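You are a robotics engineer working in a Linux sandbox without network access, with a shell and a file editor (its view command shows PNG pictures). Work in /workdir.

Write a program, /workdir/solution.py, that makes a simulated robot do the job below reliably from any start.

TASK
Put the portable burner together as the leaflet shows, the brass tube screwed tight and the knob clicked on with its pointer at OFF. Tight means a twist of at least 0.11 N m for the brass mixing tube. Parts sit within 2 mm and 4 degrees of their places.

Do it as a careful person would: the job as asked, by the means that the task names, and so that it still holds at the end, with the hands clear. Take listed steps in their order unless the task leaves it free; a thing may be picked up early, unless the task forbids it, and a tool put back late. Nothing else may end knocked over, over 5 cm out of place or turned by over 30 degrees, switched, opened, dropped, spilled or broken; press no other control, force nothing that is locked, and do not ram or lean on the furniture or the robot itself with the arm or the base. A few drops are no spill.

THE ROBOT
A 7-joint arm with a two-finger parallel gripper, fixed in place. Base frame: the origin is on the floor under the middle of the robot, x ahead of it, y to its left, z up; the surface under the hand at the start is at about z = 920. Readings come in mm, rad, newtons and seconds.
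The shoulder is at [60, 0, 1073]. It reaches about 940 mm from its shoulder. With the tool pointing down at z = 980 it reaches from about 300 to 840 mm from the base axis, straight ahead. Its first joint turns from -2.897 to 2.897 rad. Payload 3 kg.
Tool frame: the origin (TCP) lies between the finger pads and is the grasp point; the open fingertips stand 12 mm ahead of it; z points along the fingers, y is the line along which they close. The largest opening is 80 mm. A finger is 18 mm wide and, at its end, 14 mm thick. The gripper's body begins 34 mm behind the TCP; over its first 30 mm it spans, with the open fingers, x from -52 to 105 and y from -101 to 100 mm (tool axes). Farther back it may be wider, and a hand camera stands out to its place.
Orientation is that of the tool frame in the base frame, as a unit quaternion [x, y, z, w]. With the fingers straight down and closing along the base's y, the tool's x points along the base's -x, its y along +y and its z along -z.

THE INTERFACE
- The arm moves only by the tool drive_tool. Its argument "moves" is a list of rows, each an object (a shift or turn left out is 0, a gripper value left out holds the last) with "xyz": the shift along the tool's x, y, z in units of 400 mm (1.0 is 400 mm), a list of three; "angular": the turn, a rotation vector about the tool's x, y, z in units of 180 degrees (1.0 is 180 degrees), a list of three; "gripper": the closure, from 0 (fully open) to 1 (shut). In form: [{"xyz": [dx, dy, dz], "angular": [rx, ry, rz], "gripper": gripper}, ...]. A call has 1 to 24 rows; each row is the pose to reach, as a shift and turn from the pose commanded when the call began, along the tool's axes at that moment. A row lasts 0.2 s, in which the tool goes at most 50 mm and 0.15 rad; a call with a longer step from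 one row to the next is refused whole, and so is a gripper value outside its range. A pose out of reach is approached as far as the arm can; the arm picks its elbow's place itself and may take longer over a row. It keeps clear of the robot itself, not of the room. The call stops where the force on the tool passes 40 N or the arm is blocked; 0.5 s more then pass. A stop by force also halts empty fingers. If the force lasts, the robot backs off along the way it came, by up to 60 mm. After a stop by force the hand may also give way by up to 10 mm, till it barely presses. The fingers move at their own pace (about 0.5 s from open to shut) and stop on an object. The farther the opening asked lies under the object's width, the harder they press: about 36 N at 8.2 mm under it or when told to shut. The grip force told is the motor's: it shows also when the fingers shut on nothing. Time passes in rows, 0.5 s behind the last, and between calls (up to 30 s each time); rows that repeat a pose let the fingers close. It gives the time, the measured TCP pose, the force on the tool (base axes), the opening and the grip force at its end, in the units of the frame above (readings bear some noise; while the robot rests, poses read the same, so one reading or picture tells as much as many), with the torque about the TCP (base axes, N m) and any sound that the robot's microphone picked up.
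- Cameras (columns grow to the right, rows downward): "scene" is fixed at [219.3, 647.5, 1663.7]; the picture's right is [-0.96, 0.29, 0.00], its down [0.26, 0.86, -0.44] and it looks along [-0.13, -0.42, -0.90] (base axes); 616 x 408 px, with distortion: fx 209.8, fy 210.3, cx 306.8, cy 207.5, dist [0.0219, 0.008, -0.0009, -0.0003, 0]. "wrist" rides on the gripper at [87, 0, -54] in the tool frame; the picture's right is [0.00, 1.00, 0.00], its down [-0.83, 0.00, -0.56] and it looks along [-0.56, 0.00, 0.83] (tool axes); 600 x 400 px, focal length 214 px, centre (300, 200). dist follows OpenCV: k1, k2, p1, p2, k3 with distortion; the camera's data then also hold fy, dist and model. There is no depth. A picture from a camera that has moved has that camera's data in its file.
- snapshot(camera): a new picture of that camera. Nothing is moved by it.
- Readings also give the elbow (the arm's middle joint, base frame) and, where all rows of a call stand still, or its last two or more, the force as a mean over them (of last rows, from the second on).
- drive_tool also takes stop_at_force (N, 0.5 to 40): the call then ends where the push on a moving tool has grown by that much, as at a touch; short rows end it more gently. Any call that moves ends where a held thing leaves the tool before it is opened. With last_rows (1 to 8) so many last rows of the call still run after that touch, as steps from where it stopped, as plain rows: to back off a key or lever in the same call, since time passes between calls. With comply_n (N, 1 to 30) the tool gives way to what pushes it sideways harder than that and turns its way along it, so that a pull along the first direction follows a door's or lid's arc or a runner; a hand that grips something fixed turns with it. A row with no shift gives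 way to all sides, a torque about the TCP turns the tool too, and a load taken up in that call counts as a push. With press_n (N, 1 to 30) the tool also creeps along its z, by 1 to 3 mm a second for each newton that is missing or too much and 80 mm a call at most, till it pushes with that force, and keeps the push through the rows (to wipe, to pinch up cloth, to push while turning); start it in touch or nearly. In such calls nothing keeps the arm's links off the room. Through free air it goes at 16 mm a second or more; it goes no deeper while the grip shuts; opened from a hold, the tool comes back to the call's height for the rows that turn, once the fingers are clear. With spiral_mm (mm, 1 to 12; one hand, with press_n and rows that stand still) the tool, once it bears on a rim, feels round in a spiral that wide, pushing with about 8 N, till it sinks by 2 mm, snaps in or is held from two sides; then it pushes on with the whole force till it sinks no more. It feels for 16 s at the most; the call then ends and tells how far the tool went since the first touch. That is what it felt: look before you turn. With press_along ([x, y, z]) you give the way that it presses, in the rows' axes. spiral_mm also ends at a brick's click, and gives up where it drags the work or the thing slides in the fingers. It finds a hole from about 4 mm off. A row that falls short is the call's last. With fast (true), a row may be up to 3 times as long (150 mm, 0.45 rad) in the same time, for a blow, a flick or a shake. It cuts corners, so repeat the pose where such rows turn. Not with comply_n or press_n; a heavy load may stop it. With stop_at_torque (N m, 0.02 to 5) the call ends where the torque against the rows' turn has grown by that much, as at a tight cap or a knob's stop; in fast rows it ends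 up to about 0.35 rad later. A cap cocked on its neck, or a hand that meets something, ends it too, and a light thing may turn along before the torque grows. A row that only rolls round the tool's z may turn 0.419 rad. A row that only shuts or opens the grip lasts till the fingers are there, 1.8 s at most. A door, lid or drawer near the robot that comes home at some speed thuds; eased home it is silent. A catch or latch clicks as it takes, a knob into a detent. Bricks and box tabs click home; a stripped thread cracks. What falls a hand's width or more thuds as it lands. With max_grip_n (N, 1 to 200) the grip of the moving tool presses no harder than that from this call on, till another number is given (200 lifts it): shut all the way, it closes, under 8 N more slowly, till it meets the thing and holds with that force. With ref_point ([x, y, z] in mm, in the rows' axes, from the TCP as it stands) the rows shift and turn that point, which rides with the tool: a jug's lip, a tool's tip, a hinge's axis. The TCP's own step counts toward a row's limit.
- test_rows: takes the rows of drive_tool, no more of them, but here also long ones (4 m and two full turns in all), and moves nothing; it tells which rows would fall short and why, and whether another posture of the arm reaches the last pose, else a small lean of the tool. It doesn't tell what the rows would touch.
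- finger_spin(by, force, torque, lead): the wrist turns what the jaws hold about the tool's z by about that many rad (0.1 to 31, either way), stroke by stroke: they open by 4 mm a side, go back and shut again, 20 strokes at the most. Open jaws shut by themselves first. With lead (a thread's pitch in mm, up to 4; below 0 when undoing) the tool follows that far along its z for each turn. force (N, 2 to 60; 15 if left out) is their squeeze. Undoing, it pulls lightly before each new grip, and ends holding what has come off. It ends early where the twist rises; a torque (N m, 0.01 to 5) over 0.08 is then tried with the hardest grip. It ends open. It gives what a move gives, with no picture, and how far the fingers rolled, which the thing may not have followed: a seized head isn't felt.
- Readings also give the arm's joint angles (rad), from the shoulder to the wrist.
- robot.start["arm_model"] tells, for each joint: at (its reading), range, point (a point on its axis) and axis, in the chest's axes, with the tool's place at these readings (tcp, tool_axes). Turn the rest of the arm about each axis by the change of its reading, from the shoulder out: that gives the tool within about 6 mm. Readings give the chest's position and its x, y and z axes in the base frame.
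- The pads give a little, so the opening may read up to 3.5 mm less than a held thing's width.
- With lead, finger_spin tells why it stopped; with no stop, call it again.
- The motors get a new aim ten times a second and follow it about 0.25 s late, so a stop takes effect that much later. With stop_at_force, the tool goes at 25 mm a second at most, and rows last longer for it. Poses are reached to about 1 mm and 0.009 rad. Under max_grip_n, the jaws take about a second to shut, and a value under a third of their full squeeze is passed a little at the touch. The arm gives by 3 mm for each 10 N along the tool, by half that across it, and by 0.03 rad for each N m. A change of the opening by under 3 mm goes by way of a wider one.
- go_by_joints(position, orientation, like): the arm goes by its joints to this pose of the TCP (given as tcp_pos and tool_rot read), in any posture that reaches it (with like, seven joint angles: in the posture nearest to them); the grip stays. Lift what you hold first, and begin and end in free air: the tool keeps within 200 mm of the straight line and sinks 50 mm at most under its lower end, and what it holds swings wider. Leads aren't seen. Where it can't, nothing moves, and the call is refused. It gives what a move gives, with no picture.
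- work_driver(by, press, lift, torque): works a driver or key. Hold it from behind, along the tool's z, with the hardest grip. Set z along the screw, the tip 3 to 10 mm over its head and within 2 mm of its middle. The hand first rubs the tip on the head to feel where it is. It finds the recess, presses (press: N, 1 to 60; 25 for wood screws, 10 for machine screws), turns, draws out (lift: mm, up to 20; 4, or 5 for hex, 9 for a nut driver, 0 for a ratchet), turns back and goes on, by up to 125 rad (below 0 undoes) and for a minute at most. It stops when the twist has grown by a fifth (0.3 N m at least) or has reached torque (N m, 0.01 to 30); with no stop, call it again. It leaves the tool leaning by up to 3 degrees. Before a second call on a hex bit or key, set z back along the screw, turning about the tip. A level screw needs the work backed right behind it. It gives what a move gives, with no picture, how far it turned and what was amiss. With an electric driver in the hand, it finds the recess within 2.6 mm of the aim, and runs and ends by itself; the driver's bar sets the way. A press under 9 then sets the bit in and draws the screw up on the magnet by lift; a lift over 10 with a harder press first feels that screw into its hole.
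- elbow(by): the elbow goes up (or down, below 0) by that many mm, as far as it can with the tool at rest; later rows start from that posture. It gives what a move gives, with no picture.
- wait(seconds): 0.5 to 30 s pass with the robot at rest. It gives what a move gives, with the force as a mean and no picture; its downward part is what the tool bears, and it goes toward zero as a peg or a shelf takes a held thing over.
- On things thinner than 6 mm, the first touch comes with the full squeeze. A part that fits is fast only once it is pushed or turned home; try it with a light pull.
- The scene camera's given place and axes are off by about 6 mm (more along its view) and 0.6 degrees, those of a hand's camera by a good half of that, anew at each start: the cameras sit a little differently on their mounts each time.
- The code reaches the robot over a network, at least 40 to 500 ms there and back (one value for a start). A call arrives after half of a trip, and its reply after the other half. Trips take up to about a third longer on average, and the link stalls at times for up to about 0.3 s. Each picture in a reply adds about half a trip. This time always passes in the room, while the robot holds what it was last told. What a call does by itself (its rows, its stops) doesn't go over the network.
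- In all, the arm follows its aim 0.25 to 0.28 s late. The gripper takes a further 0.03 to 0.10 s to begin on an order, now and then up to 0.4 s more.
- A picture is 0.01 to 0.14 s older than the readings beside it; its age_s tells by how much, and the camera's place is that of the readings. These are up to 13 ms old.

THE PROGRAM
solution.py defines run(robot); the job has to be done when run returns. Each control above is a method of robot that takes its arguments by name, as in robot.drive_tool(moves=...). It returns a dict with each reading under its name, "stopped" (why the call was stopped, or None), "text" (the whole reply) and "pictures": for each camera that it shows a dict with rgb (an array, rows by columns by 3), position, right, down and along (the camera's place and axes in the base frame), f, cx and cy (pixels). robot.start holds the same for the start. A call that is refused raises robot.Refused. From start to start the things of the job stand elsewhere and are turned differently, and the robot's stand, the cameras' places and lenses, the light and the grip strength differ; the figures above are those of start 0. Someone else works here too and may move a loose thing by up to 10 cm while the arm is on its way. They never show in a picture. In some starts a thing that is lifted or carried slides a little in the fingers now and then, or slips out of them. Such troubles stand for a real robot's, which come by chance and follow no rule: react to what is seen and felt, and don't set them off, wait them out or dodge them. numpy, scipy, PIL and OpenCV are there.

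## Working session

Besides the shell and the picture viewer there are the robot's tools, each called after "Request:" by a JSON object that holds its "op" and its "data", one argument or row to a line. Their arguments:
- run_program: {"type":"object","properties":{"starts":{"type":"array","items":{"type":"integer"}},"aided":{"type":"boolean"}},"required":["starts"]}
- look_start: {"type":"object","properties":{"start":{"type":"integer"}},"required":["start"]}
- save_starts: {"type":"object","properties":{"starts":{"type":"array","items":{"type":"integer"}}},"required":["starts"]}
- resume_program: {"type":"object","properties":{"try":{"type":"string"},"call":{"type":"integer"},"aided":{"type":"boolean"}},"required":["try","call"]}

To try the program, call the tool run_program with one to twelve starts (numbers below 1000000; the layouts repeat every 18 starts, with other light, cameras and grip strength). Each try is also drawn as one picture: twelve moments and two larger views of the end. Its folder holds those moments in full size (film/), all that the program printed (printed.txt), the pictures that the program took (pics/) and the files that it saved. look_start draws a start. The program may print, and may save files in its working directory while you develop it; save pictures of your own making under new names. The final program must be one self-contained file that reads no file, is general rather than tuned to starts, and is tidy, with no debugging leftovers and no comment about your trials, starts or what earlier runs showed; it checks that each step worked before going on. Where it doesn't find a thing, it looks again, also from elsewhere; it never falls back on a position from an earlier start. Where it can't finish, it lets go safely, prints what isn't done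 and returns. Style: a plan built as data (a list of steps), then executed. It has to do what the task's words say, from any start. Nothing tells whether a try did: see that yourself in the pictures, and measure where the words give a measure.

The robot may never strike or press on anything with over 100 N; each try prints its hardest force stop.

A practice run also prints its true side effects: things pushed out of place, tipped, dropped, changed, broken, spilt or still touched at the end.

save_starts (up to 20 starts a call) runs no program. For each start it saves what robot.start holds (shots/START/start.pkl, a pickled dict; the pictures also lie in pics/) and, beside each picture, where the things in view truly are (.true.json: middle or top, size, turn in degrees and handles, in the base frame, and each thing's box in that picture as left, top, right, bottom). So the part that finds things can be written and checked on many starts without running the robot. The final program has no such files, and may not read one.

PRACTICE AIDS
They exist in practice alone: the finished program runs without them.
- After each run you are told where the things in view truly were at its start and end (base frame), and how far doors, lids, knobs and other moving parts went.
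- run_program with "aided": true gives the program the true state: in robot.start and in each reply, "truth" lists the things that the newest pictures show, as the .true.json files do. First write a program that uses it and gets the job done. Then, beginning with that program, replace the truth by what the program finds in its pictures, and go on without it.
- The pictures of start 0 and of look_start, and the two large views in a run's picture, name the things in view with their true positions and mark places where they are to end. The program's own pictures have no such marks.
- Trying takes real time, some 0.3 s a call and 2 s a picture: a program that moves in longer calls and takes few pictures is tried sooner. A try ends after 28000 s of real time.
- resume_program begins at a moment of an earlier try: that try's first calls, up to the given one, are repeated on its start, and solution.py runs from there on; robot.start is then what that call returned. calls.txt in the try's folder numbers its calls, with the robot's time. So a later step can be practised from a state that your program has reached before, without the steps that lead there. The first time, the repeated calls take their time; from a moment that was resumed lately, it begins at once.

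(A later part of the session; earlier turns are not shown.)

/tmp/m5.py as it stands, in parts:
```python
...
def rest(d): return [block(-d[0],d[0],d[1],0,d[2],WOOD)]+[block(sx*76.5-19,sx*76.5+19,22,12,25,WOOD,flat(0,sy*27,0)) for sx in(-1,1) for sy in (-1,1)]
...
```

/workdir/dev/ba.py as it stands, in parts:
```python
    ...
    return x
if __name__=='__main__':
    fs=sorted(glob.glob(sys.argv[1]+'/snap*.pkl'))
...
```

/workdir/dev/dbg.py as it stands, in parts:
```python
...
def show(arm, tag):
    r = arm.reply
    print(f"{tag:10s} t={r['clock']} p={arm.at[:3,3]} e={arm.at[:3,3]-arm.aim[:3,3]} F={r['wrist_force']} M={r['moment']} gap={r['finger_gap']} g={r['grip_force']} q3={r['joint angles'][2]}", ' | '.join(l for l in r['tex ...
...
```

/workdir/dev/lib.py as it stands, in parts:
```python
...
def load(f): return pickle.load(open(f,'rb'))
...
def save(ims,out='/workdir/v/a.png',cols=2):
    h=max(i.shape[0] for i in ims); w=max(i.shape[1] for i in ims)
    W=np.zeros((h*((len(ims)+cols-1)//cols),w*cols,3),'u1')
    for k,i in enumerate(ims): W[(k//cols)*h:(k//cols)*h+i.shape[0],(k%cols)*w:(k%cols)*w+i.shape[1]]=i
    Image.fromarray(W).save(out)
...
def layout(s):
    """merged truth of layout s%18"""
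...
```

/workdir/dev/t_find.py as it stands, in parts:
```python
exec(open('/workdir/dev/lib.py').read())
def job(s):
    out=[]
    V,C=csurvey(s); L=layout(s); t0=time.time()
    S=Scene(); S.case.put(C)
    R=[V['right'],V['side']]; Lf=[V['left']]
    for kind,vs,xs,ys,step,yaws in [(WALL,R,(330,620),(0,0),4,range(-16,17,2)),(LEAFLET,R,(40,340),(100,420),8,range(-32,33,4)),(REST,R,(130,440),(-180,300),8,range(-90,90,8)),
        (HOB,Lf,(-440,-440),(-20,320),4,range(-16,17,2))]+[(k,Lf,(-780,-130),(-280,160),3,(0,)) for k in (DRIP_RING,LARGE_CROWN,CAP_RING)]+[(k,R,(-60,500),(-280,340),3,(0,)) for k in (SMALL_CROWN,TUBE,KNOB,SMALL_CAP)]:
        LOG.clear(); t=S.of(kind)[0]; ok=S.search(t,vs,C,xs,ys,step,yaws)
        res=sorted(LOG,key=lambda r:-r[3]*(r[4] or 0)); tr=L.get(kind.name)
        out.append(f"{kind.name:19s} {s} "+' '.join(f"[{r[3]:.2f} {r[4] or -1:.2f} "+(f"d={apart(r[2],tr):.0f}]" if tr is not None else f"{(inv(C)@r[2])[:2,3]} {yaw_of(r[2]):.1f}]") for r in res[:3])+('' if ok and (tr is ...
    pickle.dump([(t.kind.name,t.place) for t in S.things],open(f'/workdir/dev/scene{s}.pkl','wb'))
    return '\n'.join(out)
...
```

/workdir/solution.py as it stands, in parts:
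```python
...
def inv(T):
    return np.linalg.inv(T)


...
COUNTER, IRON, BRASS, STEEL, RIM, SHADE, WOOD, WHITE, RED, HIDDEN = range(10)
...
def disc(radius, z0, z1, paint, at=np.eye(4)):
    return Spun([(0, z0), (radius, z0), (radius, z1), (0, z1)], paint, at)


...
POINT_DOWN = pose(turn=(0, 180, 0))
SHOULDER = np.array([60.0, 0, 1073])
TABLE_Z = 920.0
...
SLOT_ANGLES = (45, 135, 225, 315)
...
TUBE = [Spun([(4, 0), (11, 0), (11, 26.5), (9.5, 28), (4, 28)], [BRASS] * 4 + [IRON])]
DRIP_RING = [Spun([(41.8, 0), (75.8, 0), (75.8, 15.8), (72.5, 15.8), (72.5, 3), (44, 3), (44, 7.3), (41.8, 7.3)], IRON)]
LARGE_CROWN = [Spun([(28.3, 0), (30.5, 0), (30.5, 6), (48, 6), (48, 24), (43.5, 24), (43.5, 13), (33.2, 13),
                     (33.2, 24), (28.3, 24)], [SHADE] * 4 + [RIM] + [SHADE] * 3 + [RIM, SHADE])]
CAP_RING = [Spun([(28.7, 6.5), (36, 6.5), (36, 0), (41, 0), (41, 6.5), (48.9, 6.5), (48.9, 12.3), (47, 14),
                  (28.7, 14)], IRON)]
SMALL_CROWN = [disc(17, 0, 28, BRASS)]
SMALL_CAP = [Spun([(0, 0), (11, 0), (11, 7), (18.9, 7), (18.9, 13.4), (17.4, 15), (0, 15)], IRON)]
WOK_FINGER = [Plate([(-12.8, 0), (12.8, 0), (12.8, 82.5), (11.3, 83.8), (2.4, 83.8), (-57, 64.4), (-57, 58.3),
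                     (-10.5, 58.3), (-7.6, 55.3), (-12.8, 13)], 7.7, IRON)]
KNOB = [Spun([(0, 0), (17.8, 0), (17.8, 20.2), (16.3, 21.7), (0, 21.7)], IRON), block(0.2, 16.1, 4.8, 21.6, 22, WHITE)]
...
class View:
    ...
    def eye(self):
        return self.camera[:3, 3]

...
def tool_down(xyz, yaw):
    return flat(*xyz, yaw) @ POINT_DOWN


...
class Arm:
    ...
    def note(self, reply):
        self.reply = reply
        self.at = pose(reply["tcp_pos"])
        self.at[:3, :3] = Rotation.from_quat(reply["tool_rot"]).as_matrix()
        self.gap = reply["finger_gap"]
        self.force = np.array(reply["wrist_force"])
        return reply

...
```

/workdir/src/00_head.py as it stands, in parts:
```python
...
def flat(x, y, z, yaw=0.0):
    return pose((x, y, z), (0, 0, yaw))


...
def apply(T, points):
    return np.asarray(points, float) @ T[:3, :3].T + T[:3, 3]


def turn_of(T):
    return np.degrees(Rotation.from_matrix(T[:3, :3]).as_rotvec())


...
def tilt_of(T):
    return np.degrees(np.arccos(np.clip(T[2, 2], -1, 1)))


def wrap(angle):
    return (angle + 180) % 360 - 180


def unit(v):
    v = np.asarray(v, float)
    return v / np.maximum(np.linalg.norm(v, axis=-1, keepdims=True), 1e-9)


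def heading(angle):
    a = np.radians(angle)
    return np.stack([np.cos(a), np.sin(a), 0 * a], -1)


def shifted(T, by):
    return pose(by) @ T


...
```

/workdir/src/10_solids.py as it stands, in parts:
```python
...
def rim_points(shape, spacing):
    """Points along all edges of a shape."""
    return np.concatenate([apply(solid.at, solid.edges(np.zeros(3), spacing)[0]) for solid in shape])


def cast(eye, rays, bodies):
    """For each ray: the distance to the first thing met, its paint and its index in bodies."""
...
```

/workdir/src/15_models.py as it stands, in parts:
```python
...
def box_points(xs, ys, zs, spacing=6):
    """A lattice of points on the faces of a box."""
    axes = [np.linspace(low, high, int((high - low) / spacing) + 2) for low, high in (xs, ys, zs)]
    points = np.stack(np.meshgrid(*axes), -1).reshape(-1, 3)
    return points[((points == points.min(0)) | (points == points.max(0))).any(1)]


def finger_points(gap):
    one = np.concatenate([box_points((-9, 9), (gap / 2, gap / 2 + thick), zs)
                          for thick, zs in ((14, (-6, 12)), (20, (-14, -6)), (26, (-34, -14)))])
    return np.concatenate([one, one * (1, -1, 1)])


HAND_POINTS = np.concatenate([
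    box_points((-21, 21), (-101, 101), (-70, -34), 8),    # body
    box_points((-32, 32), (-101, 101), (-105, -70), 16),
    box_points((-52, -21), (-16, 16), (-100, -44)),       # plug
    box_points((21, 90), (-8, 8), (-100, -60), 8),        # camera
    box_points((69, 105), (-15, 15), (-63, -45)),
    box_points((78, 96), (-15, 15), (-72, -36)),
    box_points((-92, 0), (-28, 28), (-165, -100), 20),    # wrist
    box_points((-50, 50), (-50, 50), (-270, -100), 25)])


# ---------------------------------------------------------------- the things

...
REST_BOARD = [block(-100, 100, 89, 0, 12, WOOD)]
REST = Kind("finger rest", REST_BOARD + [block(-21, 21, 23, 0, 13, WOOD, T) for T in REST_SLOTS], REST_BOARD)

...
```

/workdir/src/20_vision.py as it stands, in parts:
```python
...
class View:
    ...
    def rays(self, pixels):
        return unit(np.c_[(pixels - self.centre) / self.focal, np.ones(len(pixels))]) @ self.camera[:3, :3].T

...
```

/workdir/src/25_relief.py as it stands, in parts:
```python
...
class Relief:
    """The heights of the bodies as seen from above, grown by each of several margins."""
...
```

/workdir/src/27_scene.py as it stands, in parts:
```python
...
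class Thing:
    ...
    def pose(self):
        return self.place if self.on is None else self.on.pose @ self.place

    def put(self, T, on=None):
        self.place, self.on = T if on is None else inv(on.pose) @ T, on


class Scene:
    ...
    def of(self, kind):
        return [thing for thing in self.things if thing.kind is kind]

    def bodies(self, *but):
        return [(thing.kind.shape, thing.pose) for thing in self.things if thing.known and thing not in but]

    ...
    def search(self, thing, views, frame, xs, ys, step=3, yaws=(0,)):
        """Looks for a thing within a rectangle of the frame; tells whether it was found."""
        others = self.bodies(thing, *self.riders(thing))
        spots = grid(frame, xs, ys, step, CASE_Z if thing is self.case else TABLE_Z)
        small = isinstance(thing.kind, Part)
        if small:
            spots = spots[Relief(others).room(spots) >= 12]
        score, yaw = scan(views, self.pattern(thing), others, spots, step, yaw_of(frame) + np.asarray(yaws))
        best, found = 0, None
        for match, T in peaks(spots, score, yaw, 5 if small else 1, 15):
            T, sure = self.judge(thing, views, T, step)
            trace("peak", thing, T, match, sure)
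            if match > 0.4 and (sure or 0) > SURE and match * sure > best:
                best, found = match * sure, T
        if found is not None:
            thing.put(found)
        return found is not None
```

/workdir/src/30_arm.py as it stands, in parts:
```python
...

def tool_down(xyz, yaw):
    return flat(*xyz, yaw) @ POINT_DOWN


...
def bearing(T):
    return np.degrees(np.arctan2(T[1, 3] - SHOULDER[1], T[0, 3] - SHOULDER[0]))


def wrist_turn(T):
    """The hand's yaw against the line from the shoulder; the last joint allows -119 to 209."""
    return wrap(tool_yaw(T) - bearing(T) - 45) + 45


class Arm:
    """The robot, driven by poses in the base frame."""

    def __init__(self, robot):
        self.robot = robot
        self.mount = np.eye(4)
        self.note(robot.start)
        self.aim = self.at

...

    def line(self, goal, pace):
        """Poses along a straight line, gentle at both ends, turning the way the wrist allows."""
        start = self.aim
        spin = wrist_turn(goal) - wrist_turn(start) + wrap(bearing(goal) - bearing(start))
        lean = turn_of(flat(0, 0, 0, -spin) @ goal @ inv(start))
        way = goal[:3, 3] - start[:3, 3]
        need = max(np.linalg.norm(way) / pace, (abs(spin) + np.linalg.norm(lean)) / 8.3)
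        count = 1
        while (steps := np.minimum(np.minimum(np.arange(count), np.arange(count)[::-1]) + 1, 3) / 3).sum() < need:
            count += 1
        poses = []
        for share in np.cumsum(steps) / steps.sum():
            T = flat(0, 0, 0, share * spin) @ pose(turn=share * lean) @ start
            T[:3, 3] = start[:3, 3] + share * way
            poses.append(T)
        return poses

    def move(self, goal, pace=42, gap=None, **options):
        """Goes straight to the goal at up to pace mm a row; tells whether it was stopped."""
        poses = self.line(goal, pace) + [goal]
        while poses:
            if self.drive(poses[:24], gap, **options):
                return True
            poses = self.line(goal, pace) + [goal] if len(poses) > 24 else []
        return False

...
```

```bash
cd /workdir && python3 - <<'E'
p='src/27_scene.py'; s=open(p).read()
s=s.replace("if match > 0.4 and (sure","if match > (0.47 if small else 0.3) and (sure")
open(p,'w').write(s)
p='src/30_arm.py'; s=open(p).read()
s=s.replace("self.at","self.pose")
s=s.replace('''class Arm:''','''def stretch(T):
    """How far the wrist's middle joint is from the shoulder; the arm allows 700."""
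    along, across = apply(inv(T), SHOULDER)[2] + 210, np.hypot(*apply(inv(T), SHOULDER)[:2])
    return np.hypot(along, across - 88)


def at_height(T, z):
    """The pose straight above T, leaning outward as far as the arm needs to get there."""
    for lean in range(0, 40, 2):
        raised = pose(turn=lean * heading(bearing(T) - 90)) @ T
        raised[:3, 3] = *T[:2, 3], z
        if stretch(raised) < REACH:
            break
    return raised


def line(start, goal, pace):
    """Poses along a straight line, gentle at both ends, turning the way the wrist allows."""
    spin = wrist_turn(goal) - wrist_turn(start) + wrap(bearing(goal) - bearing(start))
    lean = turn_of(flat(0, 0, 0, -spin) @ goal @ inv(start))
    way = goal[:3, 3] - start[:3, 3]
    need = max(np.linalg.norm(way) / pace, (abs(spin) + np.linalg.norm(lean)) / 8.3)
    count = 1
    while (steps := np.minimum(np.minimum(np.arange(count), np.arange(count)[::-1]) + 1, 3) / 3).sum() < need:
        count += 1
    poses = []
    for share in np.cumsum(steps) / steps.sum():
        T = flat(0, 0, 0, share * spin) @ pose(turn=share * lean) @ start
        T[:3, 3] = start[:3, 3] + share * way
        poses.append(T)
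    return poses


class Arm:''')
a=s.index("    def line(self, goal"); b=s.index("    def move(self")
s=s[:a]+s[b:]
s=s.replace("self.line(goal, pace)","line(self.aim, goal, pace)")
s=s.replace("def tool_down","REACH = 688\n\n\ndef tool_down",1)
open(p,'w').write(s)
E
cat > src/35_plan.py <<'E'
# ---------------------------------------------------------------- choosing grasps and routes

LEANS = (0, -5, 5, -10, 10, -15, 15, -20, 20, -25, 25, -30, 30)
HOVER = 40    # over a part, for the last look before gripping it
OVER = 24     # over a seat, for the last look before setting a part down


@dataclass
class Grasp:
    cost: float = np.inf
    thing: Thing = None
    grip: np.ndarray = None    # the tool in the part's frame
    turn: np.ndarray = None    # of the part's frame as it is picked up
    seat: np.ndarray = None    # the part's pose as it is set down


def strain(relief, tool, fingers=None):
    """How awkward a pose of the tool is: for the wrist, the arm's reach and the room around the hand."""
    if not -100 < wrist_turn(tool) < 190 or stretch(shifted(tool, (0, 0, OVER))) > REACH:
        return np.inf
    body = apply(tool, HAND_POINTS)
    room = min(relief.room(body).min(), body[:, 2].min() - TABLE_Z)
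    if fingers is not None:
        room = min(room, relief.room(apply(tool, fingers)).min())
    awkward = ((wrist_turn(tool) - 40) / 120) ** 2 + max(0, stretch(shifted(tool, (0, 0, HOVER))) - 670) / 20
    return 50 / room + awkward if room >= 2 else np.inf


def choose_grasp(scene, thing, seats):
    """The easiest way to take a thing from where it is to one of the seats."""
    kind, best = thing.kind, Grasp()
    relief = Relief(scene.bodies(thing))
    fingers = None if thing.on is scene.case else finger_points(kind.opening)
    turns = [flat(0, 0, 0, turn) for turn in kind.turns]
    for lean in LEANS:
        tip = np.add(kind.spot, (0, 0, 9 * abs(np.sin(np.radians(lean)))))
        for yaw in kind.yaws:
            grip = flat(*tip, yaw) @ pose(turn=(0, lean, 0)) @ POINT_DOWN @ pose((0, 0, -FINGERTIP))
            ends = [seat @ turn for seat in seats for turn in turns]
            picking = [strain(relief, thing.pose @ turn @ grip, fingers) for turn in turns]
            if min(picking) < best.cost:
                placing = [strain(relief, end @ grip) for end in ends]
                cost = min(picking) + min(placing) + lean ** 2 / 100
                if cost < best.cost:
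                    best = Grasp(cost, thing, grip, turns[np.argmin(picking)], ends[np.argmin(placing)])
    return best


def choose_route(relief, points, start, goal, hub):
    """The corners of a way up, across and down that keeps the points, in the tool's frame, clear of everything."""
    def inward(T):
        way = (hub[:3, 3] - T[:3, 3]) * (1, 1, 0)
        return shifted(T, unit(way) * min(130, np.linalg.norm(way)))

    best, route = np.inf, None
    for z in range(1040, 1260, 25):
        first, last = at_height(start, max(z, start[2, 3])), at_height(goal, max(z, goal[2, 3]))
        for middle in ([], [inward(first)], [inward(last)], [inward(first), inward(last)]):
            corners = [first] + middle + [last]
            poses = [T for a, b in zip(corners, corners[1:]) for T in line(a, b, 30)]
            rooms = np.array([relief.room(apply(T, points)).min() for T in poses])
            cost = ((20 - rooms) ** 2).sum() / 20 + 3 * len(middle) + z / 50
            if rooms.min() > 0 and cost < best and all(-110 < wrist_turn(T) < 200 for T in middle):
                best, route = cost, corners + [goal]
    return route


E
cat > dev/t_plan.py <<'E'
exec(open('/workdir/dev/lib.py').read())
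STEPS=[(TUBE,flat(0,0,4)),(DRIP_RING,flat(0,0,0)),(LARGE_CROWN,flat(0,0,4)),(CAP_RING,flat(0,0,22)),(SMALL_CROWN,flat(0,0,20)),(SMALL_CAP,flat(0,0,42))]+[(WOK_FINGER,flat(0,0,0,a)@pose((102,0,0))) for a in SLOT_ANGLES]+[(KNOB,flat(0,-118,2,90))]
def scene(s):
    S=Scene(); L=layout(s)
    for t,(n,p) in zip(S.things,load(f'/workdir/dev/scene{s}.pkl')): t.place=p
    S.rest.place=L['finger rest']
    return S
def rooms(S,t,G,fing):
    r=Relief(S.bodies(t)); b=apply(G,HAND_POINTS)
    return f"{r.room(b).min():2d}/{min(b[:,2].min()-920,99):2.0f}"+(f"/{r.room(apply(G,finger_points(t.kind.opening))).min():2d}" if fing else '')+f" w{wrist_turn(G):4.0f} s{stretch(G):.0f}"
def job(s):
    S=scene(s); out=[]; t0=time.time(); done=[]
    W=S.of(WALL)[0].pose
    for kind,seat in STEPS:
        g=min([choose_grasp(S,t,[S.case.pose@seat]) for t in S.of(kind) if t not in done],key=lambda g:g.cost)
        if g.thing is None:
            t=[t for t in S.of(kind) if t not in done][0]
            out.append(f"{s} {kind.name:19s} NONE wall {-apply(inv(W),t.pose[:3,3])[0]:.0f} at {(inv(S.case.pose)@t.pose)[:2,3]}"); done.append(t); t.put(S.case.pose@seat,S.case); continue
        t=g.thing; G=t.pose@g.turn@g.grip; P=g.seat@g.grip
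        out.append(f"{s} {kind.name:19s} cost {g.cost:4.1f} lean {180-tilt_of(G):2.0f} pick {rooms(S,t,G,1)} place {rooms(S,t,P,0)} wall {-apply(inv(W),t.pose[:3,3])[0]:.0f} t={time.time()-t0:.0f}")
        done.append(t); t.put(g.seat,S.case)
    return '\n'.join(out)
if __name__=='__main__':
  from multiprocessing import Pool
  with Pool(2) as p:
    for r in p.imap(job,[int(a) for a in sys.argv[1:]] or range(18,36)): print(r,flush=True)
E
OMP_NUM_THREADS=1 timeout 570 python3 dev/t_plan.py > /tmp/o.txt; head -11 /tmp/o.txt; echo; awk '/NONE/ || substr($0,29,5)+0>9' /tmp/o.txt
```

```text
18 brass mixing tube   cost  5.0 lean  0 pick 20/58/20 w  34 s556 place 20/99 w  42 s439 wall 138 t=2
18 drip ring           cost  5.6 lean  0 pick 20/52/20 w  37 s397 place 16/99 w  35 s392 wall 734 t=6
18 large burner crown  cost  5.0 lean  0 pick 20/60/20 w  43 s469 place 20/99 w  39 s417 wall 904 t=12
18 cap ring            cost  5.0 lean  0 pick 20/53/20 w  42 s598 place 20/99 w  39 s421 wall 1085 t=16
18 small burner crown  cost  6.8 lean 10 pick 16/51/20 w  -4 s457 place 20/99 w  42 s417 wall 91 t=18
18 small burner cap    cost  5.1 lean  0 pick 20/52/20 w  82 s404 place 20/99 w  42 s450 wall 249 t=21
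18 wok support finger  cost  7.5 lean  0 pick 20/99/12 w -64 s568 place 20/99 w  68 s412 wall 263 t=24
18 wok support finger  cost  6.1 lean  0 pick 20/99/20 w 114 s616 place 20/99 w 140 s382 wall 264 t=27
18 wok support finger  cost  7.6 lean  0 pick 16/99/12 w -53 s645 place 20/99 w -28 s534 wall 107 t=30
18 wok support finger  cost  6.7 lean  5 pick 20/99/20 w -56 s677 place 20/99 w  49 s497 wall 108 t=31
18 gas knob            cost  7.0 lean 10 pick 20/43/20 w -27 s460 place 16/99 w  16 s292 wall 161 t=35

19 small burner crown  cost 11.0 lean  0 pick  6/65/ 8 w -11 s336 place 20/99 w  44 s352 wall 284 t=17
20 gas knob            cost  9.2 lean 10 pick 16/43/12 w -69 s402 place 16/99 w   3 s256 wall 184 t=30
21 gas knob            cost 17.1 lean 25 pick  8/18/20 w -15 s512 place 12/78 w -20 s245 wall 74 t=41
22 small burner cap    NONE wall 61 at [424.31 -27.91]
22 gas knob            NONE wall 83 at [401.63 -94.17]
23 wok support finger  NONE wall 128 at [350.06 149.11]
23 gas knob            cost 17.1 lean 10 pick 20/43/ 4 w 112 s598 place 16/99 w  -5 s340 wall 197 t=25
24 small burner crown  cost 17.9 lean 15 pick  4/43/20 w -57 s506 place 20/99 w  43 s440 wall 64 t=10
25 brass mixing tube   cost 21.4 lean 25 pick  4/19/ 8 w  67 s331 place 20/81 w  12 s321 wall 291 t=2
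25 small burner crown  cost 10.8 lean  0 pick  6/65/12 w  39 s563 place 20/99 w  42 s425 wall 395 t=11
26 brass mixing tube   cost  9.8 lean 10 pick  8/44/20 w  37 s373 place 20/99 w  41 s440 wall 259 t=1
26 small burner crown  cost  9.1 lean 15 pick 12/60/12 w -13 s624 place 20/99 w  40 s527 wall 306 t=11
27 small burner cap    NONE wall 189 at [278.88 179.03]
28 small burner cap    cost 10.2 lean 10 pick  8/38/16 w -40 s518 place 20/99 w  40 s470 wall 84 t=17
30 brass mixing tube   cost 11.4 lean  0 pick  6/58/20 w 129 s486 place 20/99 w  40 s489 wall 297 t=3
31 small burner cap    cost 11.5 lean 15 pick  8/30/20 w -41 s619 place 20/99 w  37 s443 wall 74 t=11
32 small burner cap    cost  9.5 lean  5 pick  8/46/20 w 125 s352 place 20/99 w  40 s351 wall 304 t=13
33 small burner cap    cost 10.2 lean 10 pick  8/49/12 w 124 s443 place 20/99 w  43 s528 wall 288 t=16
34 small burner cap    cost 13.2 lean 15 pick  6/30/20 w  89 s407 place 20/99 w  45 s336 wall 279 t=14
35 gas knob            cost 30.3 lean 10 pick 20/43/16 w -34 s520 place  2/99 w -69 s284 wall 98 t=28
```

```bash
cd /workdir && cat > /tmp/a.py <<'E'
exec(open('/workdir/dev/t_plan.py').read().split("if __name__")[0])
ims=[]
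for s,kind,i in [(22,SMALL_CAP,0),(23,WOK_FINGER,3),(27,SMALL_CAP,0),(25,TUBE,0),(24,SMALL_CROWN,0),(21,KNOB,0)]:
    S=scene(s); t=S.of(kind)[i]; C=S.case.pose
    sp=np.stack(np.meshgrid(np.arange(-200,200,.7),np.arange(200,-200,-.7)),-1); c=(inv(C)@t.pose)[:2,3]
    P=apply(C,np.c_[(sp+c).reshape(-1,2),np.full(sp.size//2,-58)]); eye=np.array([0,0,1e6]); rays=unit(P-eye)
    far,paint,own=cast(eye,rays,S.bodies()); h=np.nan_to_num(eye[2]+rays[:,2]*far-920,neginf=0).reshape(sp.shape[:2])
    im=cv2.applyColorMap(np.clip(h*1.6,0,255).astype('u1'),cv2.COLORMAP_TURBO)[...,::-1].copy()
    for k in range(-200,200,50): q=int((k+200)/.7); im[q,::4]=255; im[::4,q]=255
    cv2.putText(im,f"{s} {kind.name} robot at {(apply(inv(C),SHOULDER)[:2]-c).round()}",(5,20),0,.6,(255,255,255),2); ims.append(im)
save(ims,cols=3)
E
python3 /tmp/a.py
```

```text
(no output)
```

View /workdir/v/a.png

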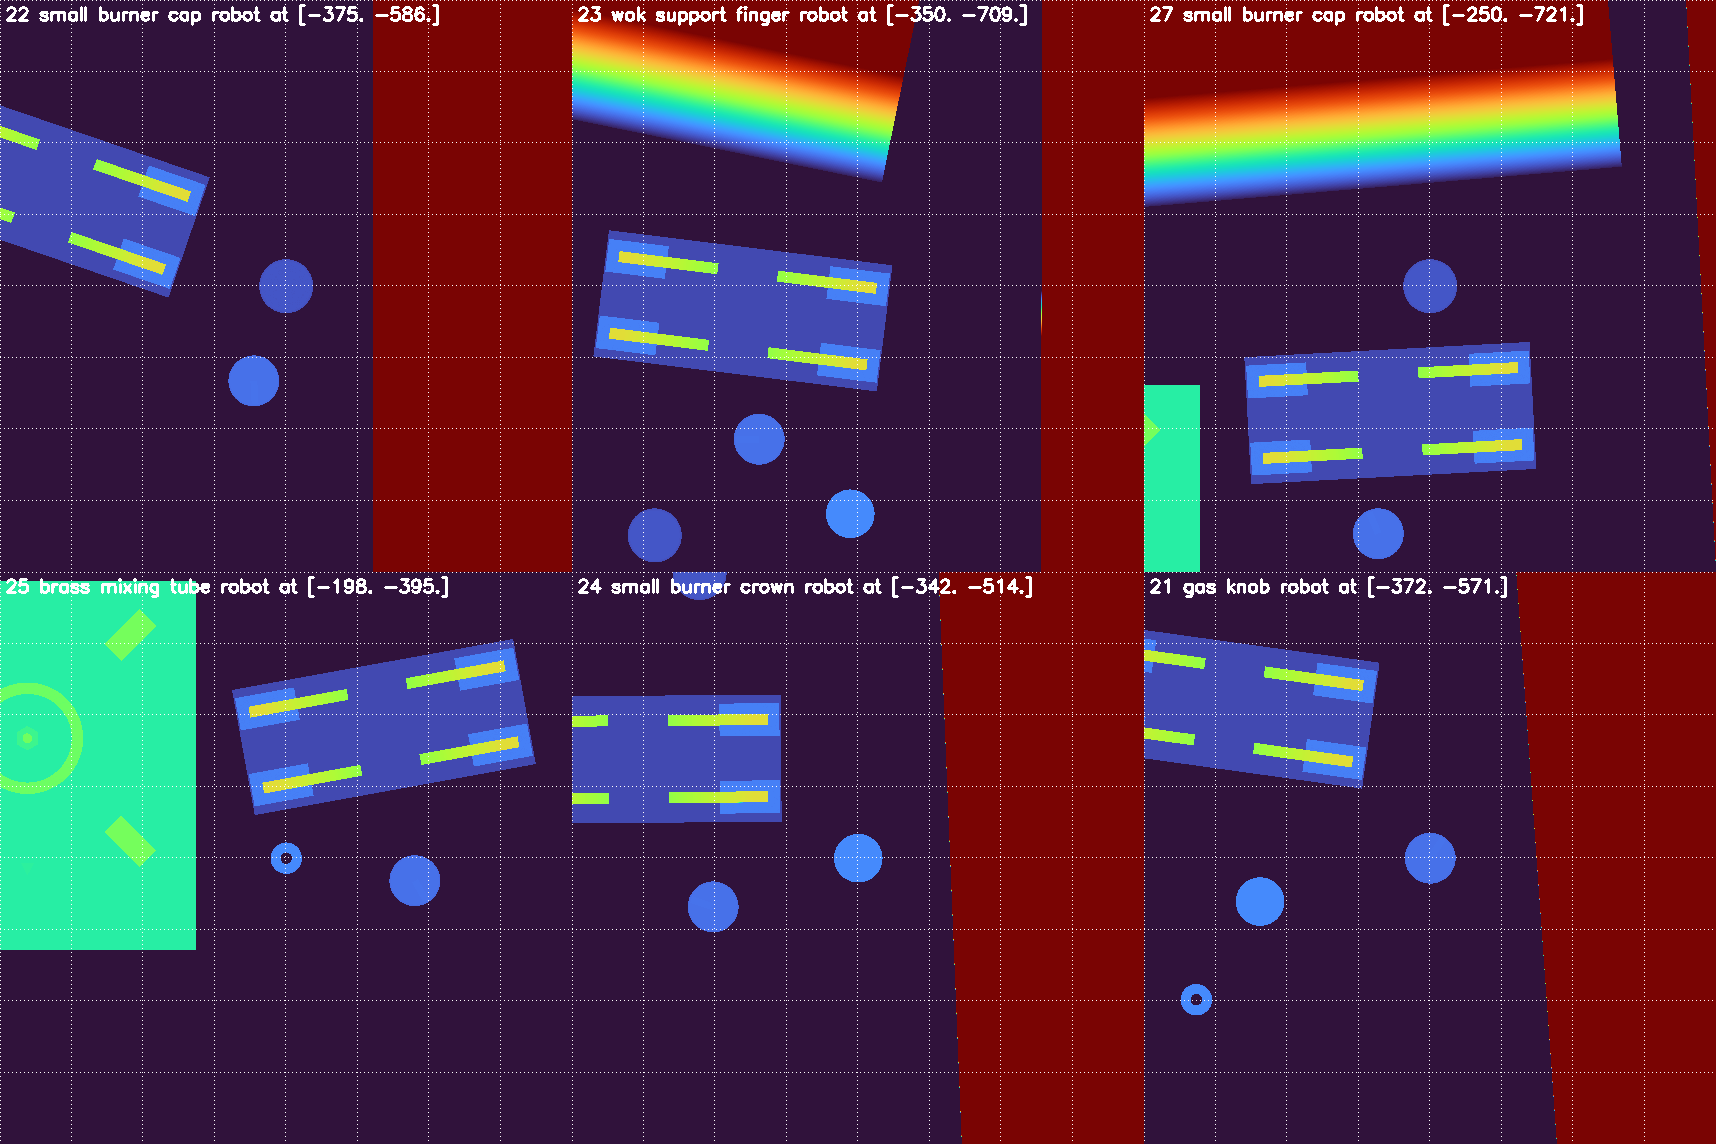

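```bash
cd /workdir && cat dev/e2.py dev/e3.py dev/e4.py | head -90; ls runs/00[2-6]_start1 | head -80; python3 -c "
import pickle
for s in range(18):
    p=pickle.load(open(f'shots/{s}/start.pkl','rb'))['pictures']['scene']; print(s,p['position'],p['along'],round(p['f']))"
```

```text
def run(robot):
    a = Arm(robot)
    T = {}
    for t in robot.start['truth']: T.setdefault(t['name'], []).append(np.array(t['centre']))
    c = T['portable burner case'][0]
    def at(tag, p, yaw, lean, d):
        R = down(yaw, lean)
        q = np.array(p, float) - R @ CAM_A * d - R @ CAM_P
        if a.p[2] < 1100 and np.linalg.norm(q[:2]-a.p[:2]) > 60: a.go([a.p[0], a.p[1], 1100])
        a.go([q[0], q[1], max(q[2], 1100)], R)
        rep = a.go(q, R)
        print(tag, q.round(1), rep['tcp_pos'], rep['stopped'])
        a.snap(tag)
    at('case_top', [c[0], c[1], 980], 0, -34, 200)
    at('jet_top', [c[0] + 20, c[1], 980], 0, -34, 135)
    at('stem_top', [c[0] - 80, c[1], 980], 0, -34, 135)
    at('jet_obl', [c[0] + 20, c[1], 980], 0, 20, 110)
    at('stem_obl', [c[0] - 95, c[1], 980], 0, 20, 110)
    for n, tag in (('drip ring', 'drip'), ('large burner crown', 'lcrown'), ('cap ring', 'capring')):
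        at(tag + '_top', T[n][0], 30, -34, 140)
        at(tag + '_obl', T[n][0], 30, 20, 120)
    for n, tag in (('brass mixing tube', 'tube'), ('small burner crown', 'scrown'), ('gas knob', 'knob'), ('small burner cap', 'scap')):
        at(tag + '_top', T[n][0], 0, -34, 200 if tag in ('tube', 'scrown') else 150)
    at('small_obl', [380, -230, 930], 0, 10, 140)
    at('rest_top', [538, -229, 960], 0, -34, 190)
    at('rest_obl', [520, -229, 975], 0, 20, 160)
    a.snap('scene', 'scene')
def run(robot):
    a = Arm(robot)
    sc = robot.start['pictures']['scene']
    print(sc['position'], sc['along'], sc['right'])
    for g in (0.3, 0.6, 0.9, 1.0):
        rep = a.grip(g); print(g, rep['finger_gap'], rep['grip_force']); a.snap(f'g{g}')
    a.grip(0)
    p = np.array(sc['position']) + np.array(sc['along']) * 330
    print(p)
    a.go([450, 100, 1300])
    z = -np.array(sc['down']); 
    al = np.array(sc['along']); 
    z = np.array(sc['down']); y = np.array(sc['right']); x = np.cross(y, z)
    R0 = np.stack([x, y, z], 1); U, _, V = np.linalg.svd(R0); R0 = U @ V
    p = p + z * 70
    for k in (0, 90, 180):
        R = R0 @ Rz(-k)
        rows, _ = a.rows(p, R)
        print(robot.test_rows(moves=rows)['text'])
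        rep = a.go(p, R); print(rep['text'])
        a.snap(f'body{k}', 'scene')
def run(robot):
    a = Arm(robot)
    c = np.array([438, 34, 980.])
    def at(tag, p, yaw, lean, d):
        R = down(yaw, lean)
        q = np.array(p, float) - R @ CAM_A * d - R @ CAM_P
        if a.p[2] < 1100 and np.linalg.norm(q[:2]-a.p[:2]) > 60: a.go([a.p[0], a.p[1], 1100])
        a.go([q[0], q[1], max(q[2], 1100)], R)
        a.go(q, R); a.show(tag)
        a.wait(0.5); a.show('  wait')
        if a.n < 4:
            a.wait(1); a.show('  wait')
            for k in range(3):
                a.go(a.cp + (q - a.p), R @ a.R.T @ a.cR, hold=2); a.show('  fix'); print('     left', (a.p - q).round(2), np.degrees(Rot.from_matrix(a.R @ R.T).as_rotvec()).round(2))
        a.snap(tag)
    at('c0', c, 0, -34, 210)
    at('c1', c, -80, -34, 170)
    at('c2', c, -80, 0, 160)
    at('c3', c + [20, 0, 0], 0, 0, 130)
    at('c4', c, 90, 0, 160)
    at('c5', c, 90, -34, 170)
    at('c6', c + [20, 0, 0], 170, 0, 130)
    at('c7', c + [-95, 5, 0], 170, 0, 130)
    at('c8', c + [-95, 5, 0], 90, 10, 125)
    at('c9', c + [-50, 75, 0], 45, 0, 130)
    at('c10', c + [90, 70, 0], 45, 0, 130)
    at('c11', c + [20, 0, 0], 0, 30, 100)
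    at('drip', [419, 264, 928], 0, 35, 130)
    at('drip2', [419, 264, 928], 90, 0, 150)
    at('lcrown', [428, 441, 932], 45, 40, 100)
    at('lcrown2', [428, 441, 932], 130, 0, 130)
    at('capring', [431, 574, 927], 50, 40, 110)
    at('capring2', [431, 574, 927], 130, 0, 130)
    at('scap', [351, -272, 927], -10, 35, 100)
    at('rest', [538, -229, 990], 0, 25, 150)
    at('rest2', [538, -229, 990], -90, 0, 170)
    at('rest3', [538, -229, 990], 0, -34, 200)
runs/002_start1:
pics

runs/003_start1:
calls.txt
film
film.png
pics
printed.txt
snap_001_all.pkl
snap_002_l105_75.pkl
snap_003_l-105_75.pkl
snap_004_l105_0.pkl
snap_005_l-105_0.pkl
snap_006_l105_-65.pkl
snap_007_l-105_-65.pkl
solution.py

runs/004_start1:
calls.txt
film
film.png
pics
printed.txt
snap_001_case_top.pkl
snap_002_jet_top.pkl
snap_003_stem_top.pkl
snap_004_jet_obl.pkl
snap_005_stem_obl.pkl
snap_006_drip_top.pkl
snap_007_drip_obl.pkl
snap_008_lcrown_top.pkl
snap_009_lcrown_obl.pkl
snap_010_capring_top.pkl
snap_011_capring_obl.pkl
snap_012_tube_top.pkl
snap_013_scrown_top.pkl
snap_014_knob_top.pkl
snap_015_scap_top.pkl
snap_016_small_obl.pkl
snap_017_rest_top.pkl
snap_018_rest_obl.pkl
snap_019_scene.pkl
solution.py

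runs/005_start1:
calls.txt
film
film.png
pics
printed.txt
snap_001_g0.3.pkl
snap_002_g0.6.pkl
snap_003_g0.9.pkl
snap_004_g1.0.pkl
snap_005_body0.pkl
snap_006_body90.pkl
snap_007_body180.pkl
solution.py

runs/006_start1:
calls.txt
film
film.png
pics
printed.txt
snap_001_c0.pkl
snap_002_c1.pkl
snap_003_c2.pkl
snap_004_c3.pkl
snap_005_c4.pkl
snap_006_c5.pkl
snap_007_c6.pkl
snap_008_c7.pkl
snap_009_c8.pkl
snap_010_c9.pkl
snap_011_c10.pkl
snap_012_c11.pkl
snap_013_drip.pkl
snap_014_drip2.pkl
0 [ 219.3  647.5 1663.7] [-0.129  -0.4234 -0.8967] 210
1 [ 222.7  498.5 1664. ] [ 0.4722 -0.2713 -0.8387] 292
2 [ 398.6  647.  1664.1] [-0.2344 -0.5139 -0.8252] 245
3 [ 397.9  647.3 1664.2] [-0.3512 -0.4746 -0.8071] 241
4 [ 398.9  648.5 1663.4] [-0.1883 -0.2527 -0.949 ] 299
5 [ 220.6  496.8 1504.1] [ 0.1143 -0.5443 -0.8311] 203
6 [  53.2  647.2 1504.8] [ 0.5495 -0.4656 -0.6938] 277
7 [  54.1  499.4 1664.8] [ 0.6938 -0.1034 -0.7127] 253
8 [ 400.4  646.4 1504.3] [ 0.0708 -0.613  -0.7869] 231
9 [ 400.   497.6 1663.6] [ 0.0066 -0.4049 -0.9144] 224
10 [ 399.8  648.7 1503.3] [-0.0317 -0.2326 -0.9721] 237
11 [  53.6  497.9 1504.9] [ 0.6196 -0.3591 -0.698 ] 260
12 [ 399.   647.6 1503.7] [-0.1779 -0.4009 -0.8987] 238
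13 [ 219.9  497.8 1663.5] [-0.009  -0.3859 -0.9225] 203
14 [ 400.2  497.6 1663.6] [ 0.0284 -0.4112 -0.9111] 203
15 [ 398.3  645.9 1660.7] [-0.1861 -0.4334 -0.8818] 269
16 [ 399.7  646.5 1664.2] [-0.0428 -0.5902 -0.8061] 254
17 [ 223.6  494.2 1500.2] [ 0.324  -0.5244 -0.7874] 207
```

```bash
cd /workdir && cat > /tmp/a.py <<'E'
exec(open('/workdir/dev/lib.py').read())
ims=[]
for f in sorted(glob.glob('runs/005_start1/snap*body*')):
    d=load(f); p=d['pic']; print(d.keys())
    if 'at' in d: T=d['at']
    else: T=np.eye(4); T[:3,3]=d['p']; T[:3,:3]=d['R']
    R=np.stack([p[k] for k in ('right','down','along')],1); K=np.array([[p['f'],0,p['cx']-.5],[0,p.get('fy',p['f']),p['cy']-.5],[0,0,1]])
    q=(apply(T,HAND_POINTS)-p['position'])@R
    uv=cv2.projectPoints(q,np.zeros(3),np.zeros(3),K,np.array(p['dist'],float))[0][:,0]
    im=cv2.resize(p['rgb'],None,fx=2,fy=2,interpolation=cv2.INTER_CUBIC); im2=im.copy()
    for u in uv: cv2.circle(im2,tuple(((u+.5)*2).astype(int).tolist()),1,(255,0,0),-1)
    ims+=[im[:650,280:980],im2[:650,280:980]]
save(ims[0::2]+ims[1::2],cols=3)
E
python3 /tmp/a.py
```

```text
dict_keys(['pic', 'p', 'R', 'truth', 'last'])
dict_keys(['pic', 'p', 'R', 'truth', 'last'])
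dict_keys(['pic', 'p', 'R', 'truth', 'last'])
```

View /workdir/v/a.png

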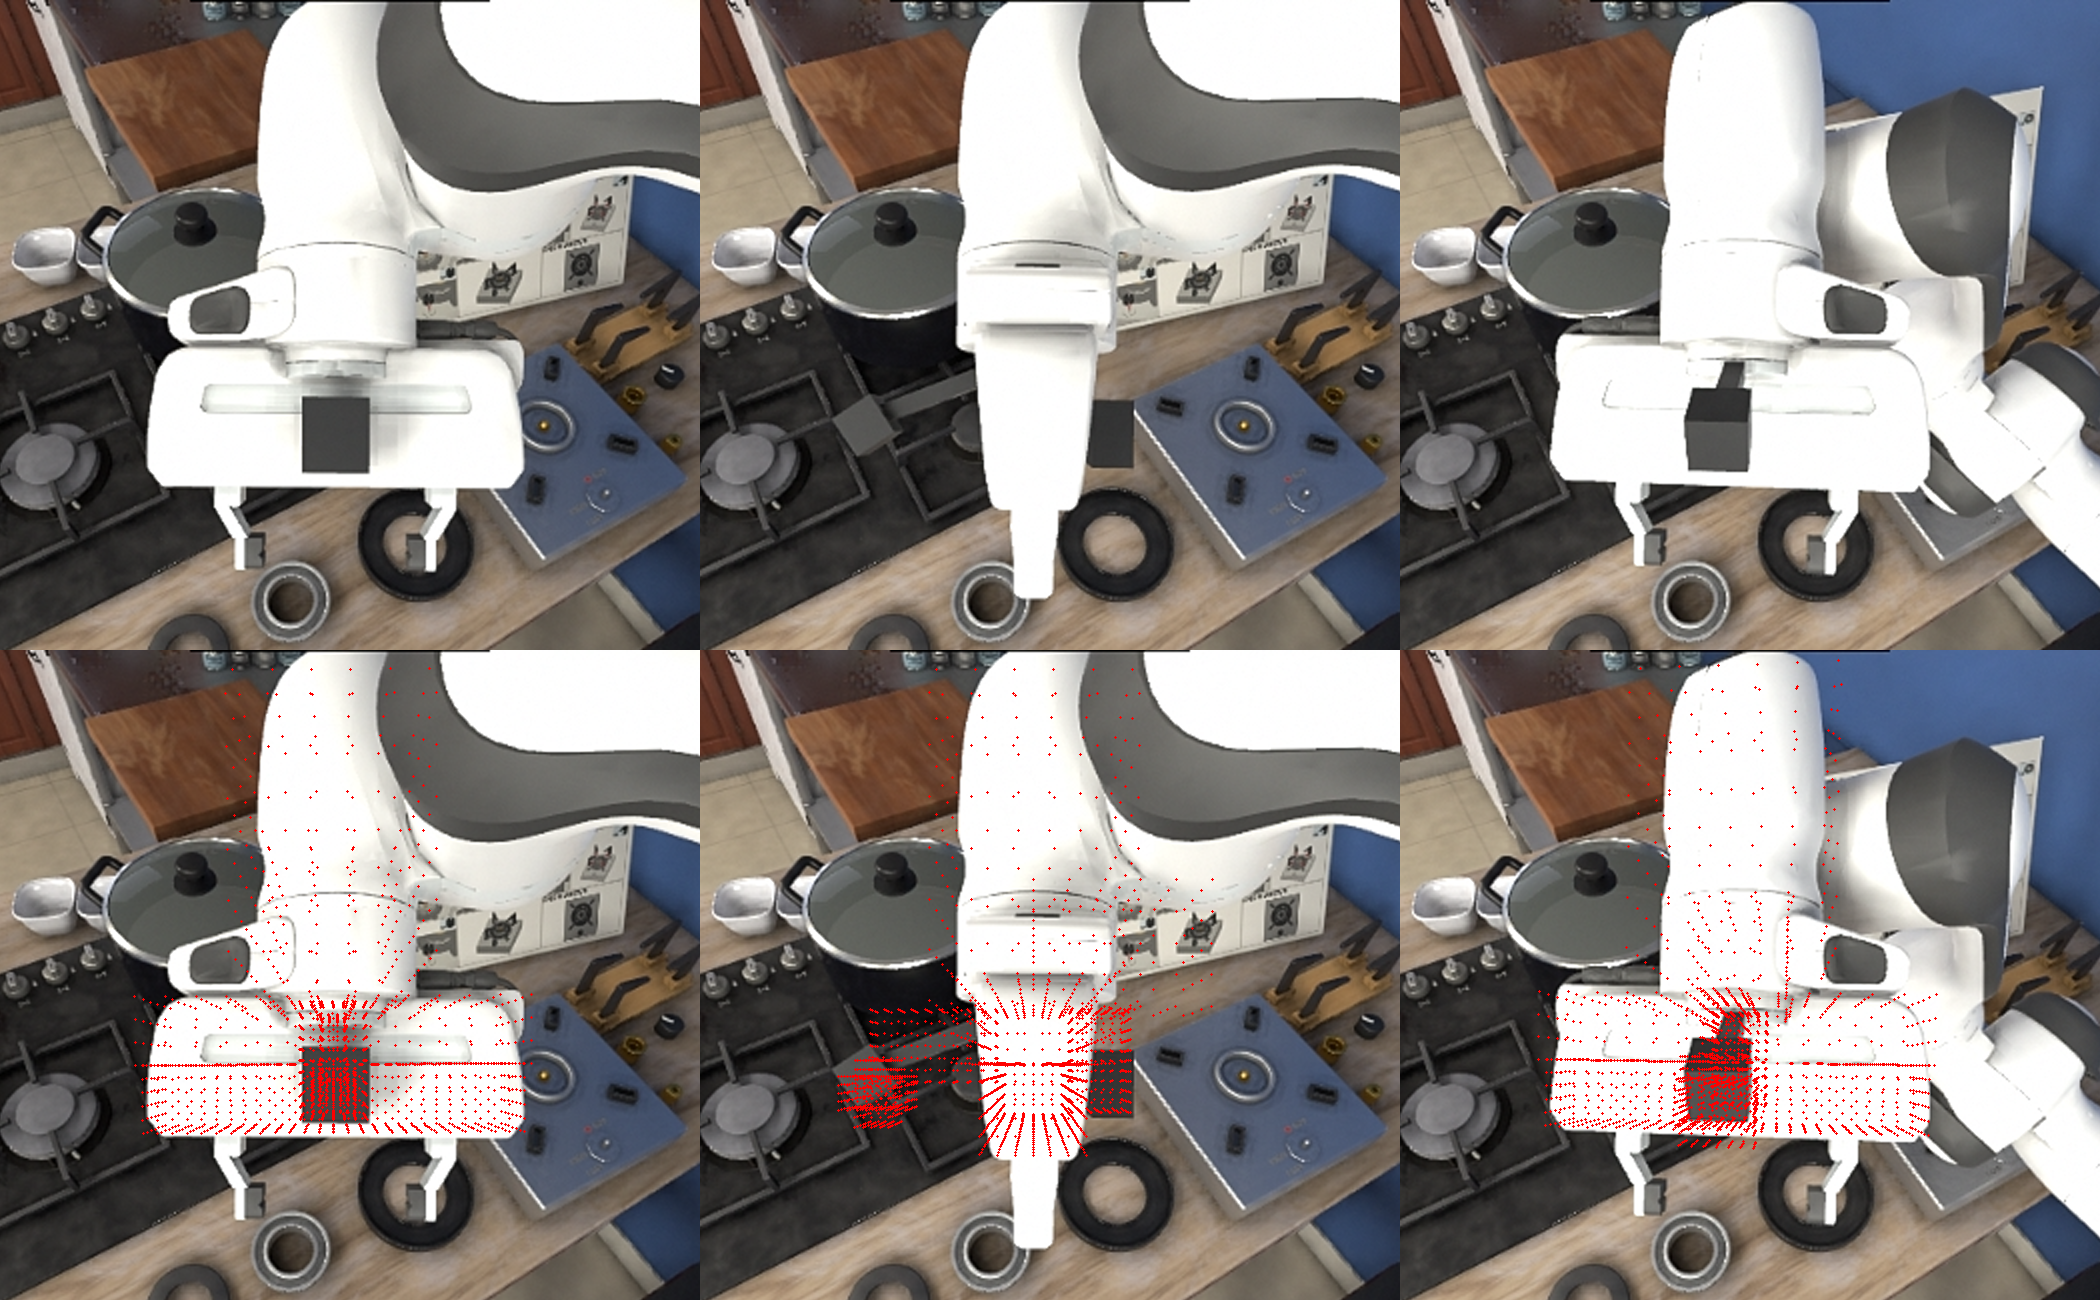

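```bash
cd /workdir && python3 - <<'E'
p='src/15_models.py'; s=open(p).read()
a=s.index("HAND_POINTS = "); b=s.index("# ---------------------------------------------------------------- the things")
s=s[:a]+'''HAND_POINTS = np.concatenate([
    box_points((-18, 18), (-101, 101), (-52, -34), 8),    # body
    box_points((-22, 22), (-101, 101), (-75, -52), 12),
    box_points((-31, 31), (-101, 101), (-105, -75), 20),
    box_points((-52, -22), (-16, 16), (-80, -44), 8),     # box on its back
    box_points((22, 75), (-8, 8), (-90, -62), 8),         # camera's arm
    box_points((69, 109), (-14, 14), (-75, -48), 8),      # camera
    box_points((80, 100), (-14, 14), (-48, -38), 8),
    rim_points([disc(46, -270, -100, HIDDEN)], 12)])      # wrist


'''+s[b:]
open(p,'w').write(s)
E
cat > dev/e12.py <<'E'
def run(robot):
    a = Arm(robot)
    print(robot.snapshot(camera='wrist').keys())
    a.move(tool_down((450, 0, 1280), 0))
    for x in (640, 660, 670, 680, 690, 700, 710, 720):
        G = tool_down((x, 0, 1280), 0)
        step = inv(a.aim) @ G
        print('test', robot.test_rows(moves=[{"xyz": (step[:3, 3] / 400).tolist(), "angular": (turn_of(step) / 180).tolist()}])['text'][:300].replace('\n', ' | '))
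        a.move(G); print(x, round(stretch(G)), round(stretch(a.pose)), round(180 - tilt_of(a.pose), 2), a.reply['joint angles']); show(a, 'go')
    a.move(tool_down((380, 0, 1150), 0))
    for yaw in (180, -95, 185, 0):
        a.move(tool_down((380, 0, 1150), yaw)); print(yaw, a.reply['joint angles'], a.reply['elbow']); show(a, 'turn')
        if abs(a.reply['joint angles'][2]) > .3:
            a.note(robot.elbow(by=150)); print('  elbow', a.reply['joint angles'], a.reply['elbow']); show(a, 'elbow')
E
cat src/*.py dev/dbg.py dev/e12.py | sed 's/a\.at\b/a.pose/g; s/arm\.at\b/arm.pose/g' > solution.py; sed -i 's/a\.at\b/a.pose/g; s/arm\.at\b/arm.pose/g' dev/dbg.py
```

```text
(no output)
```

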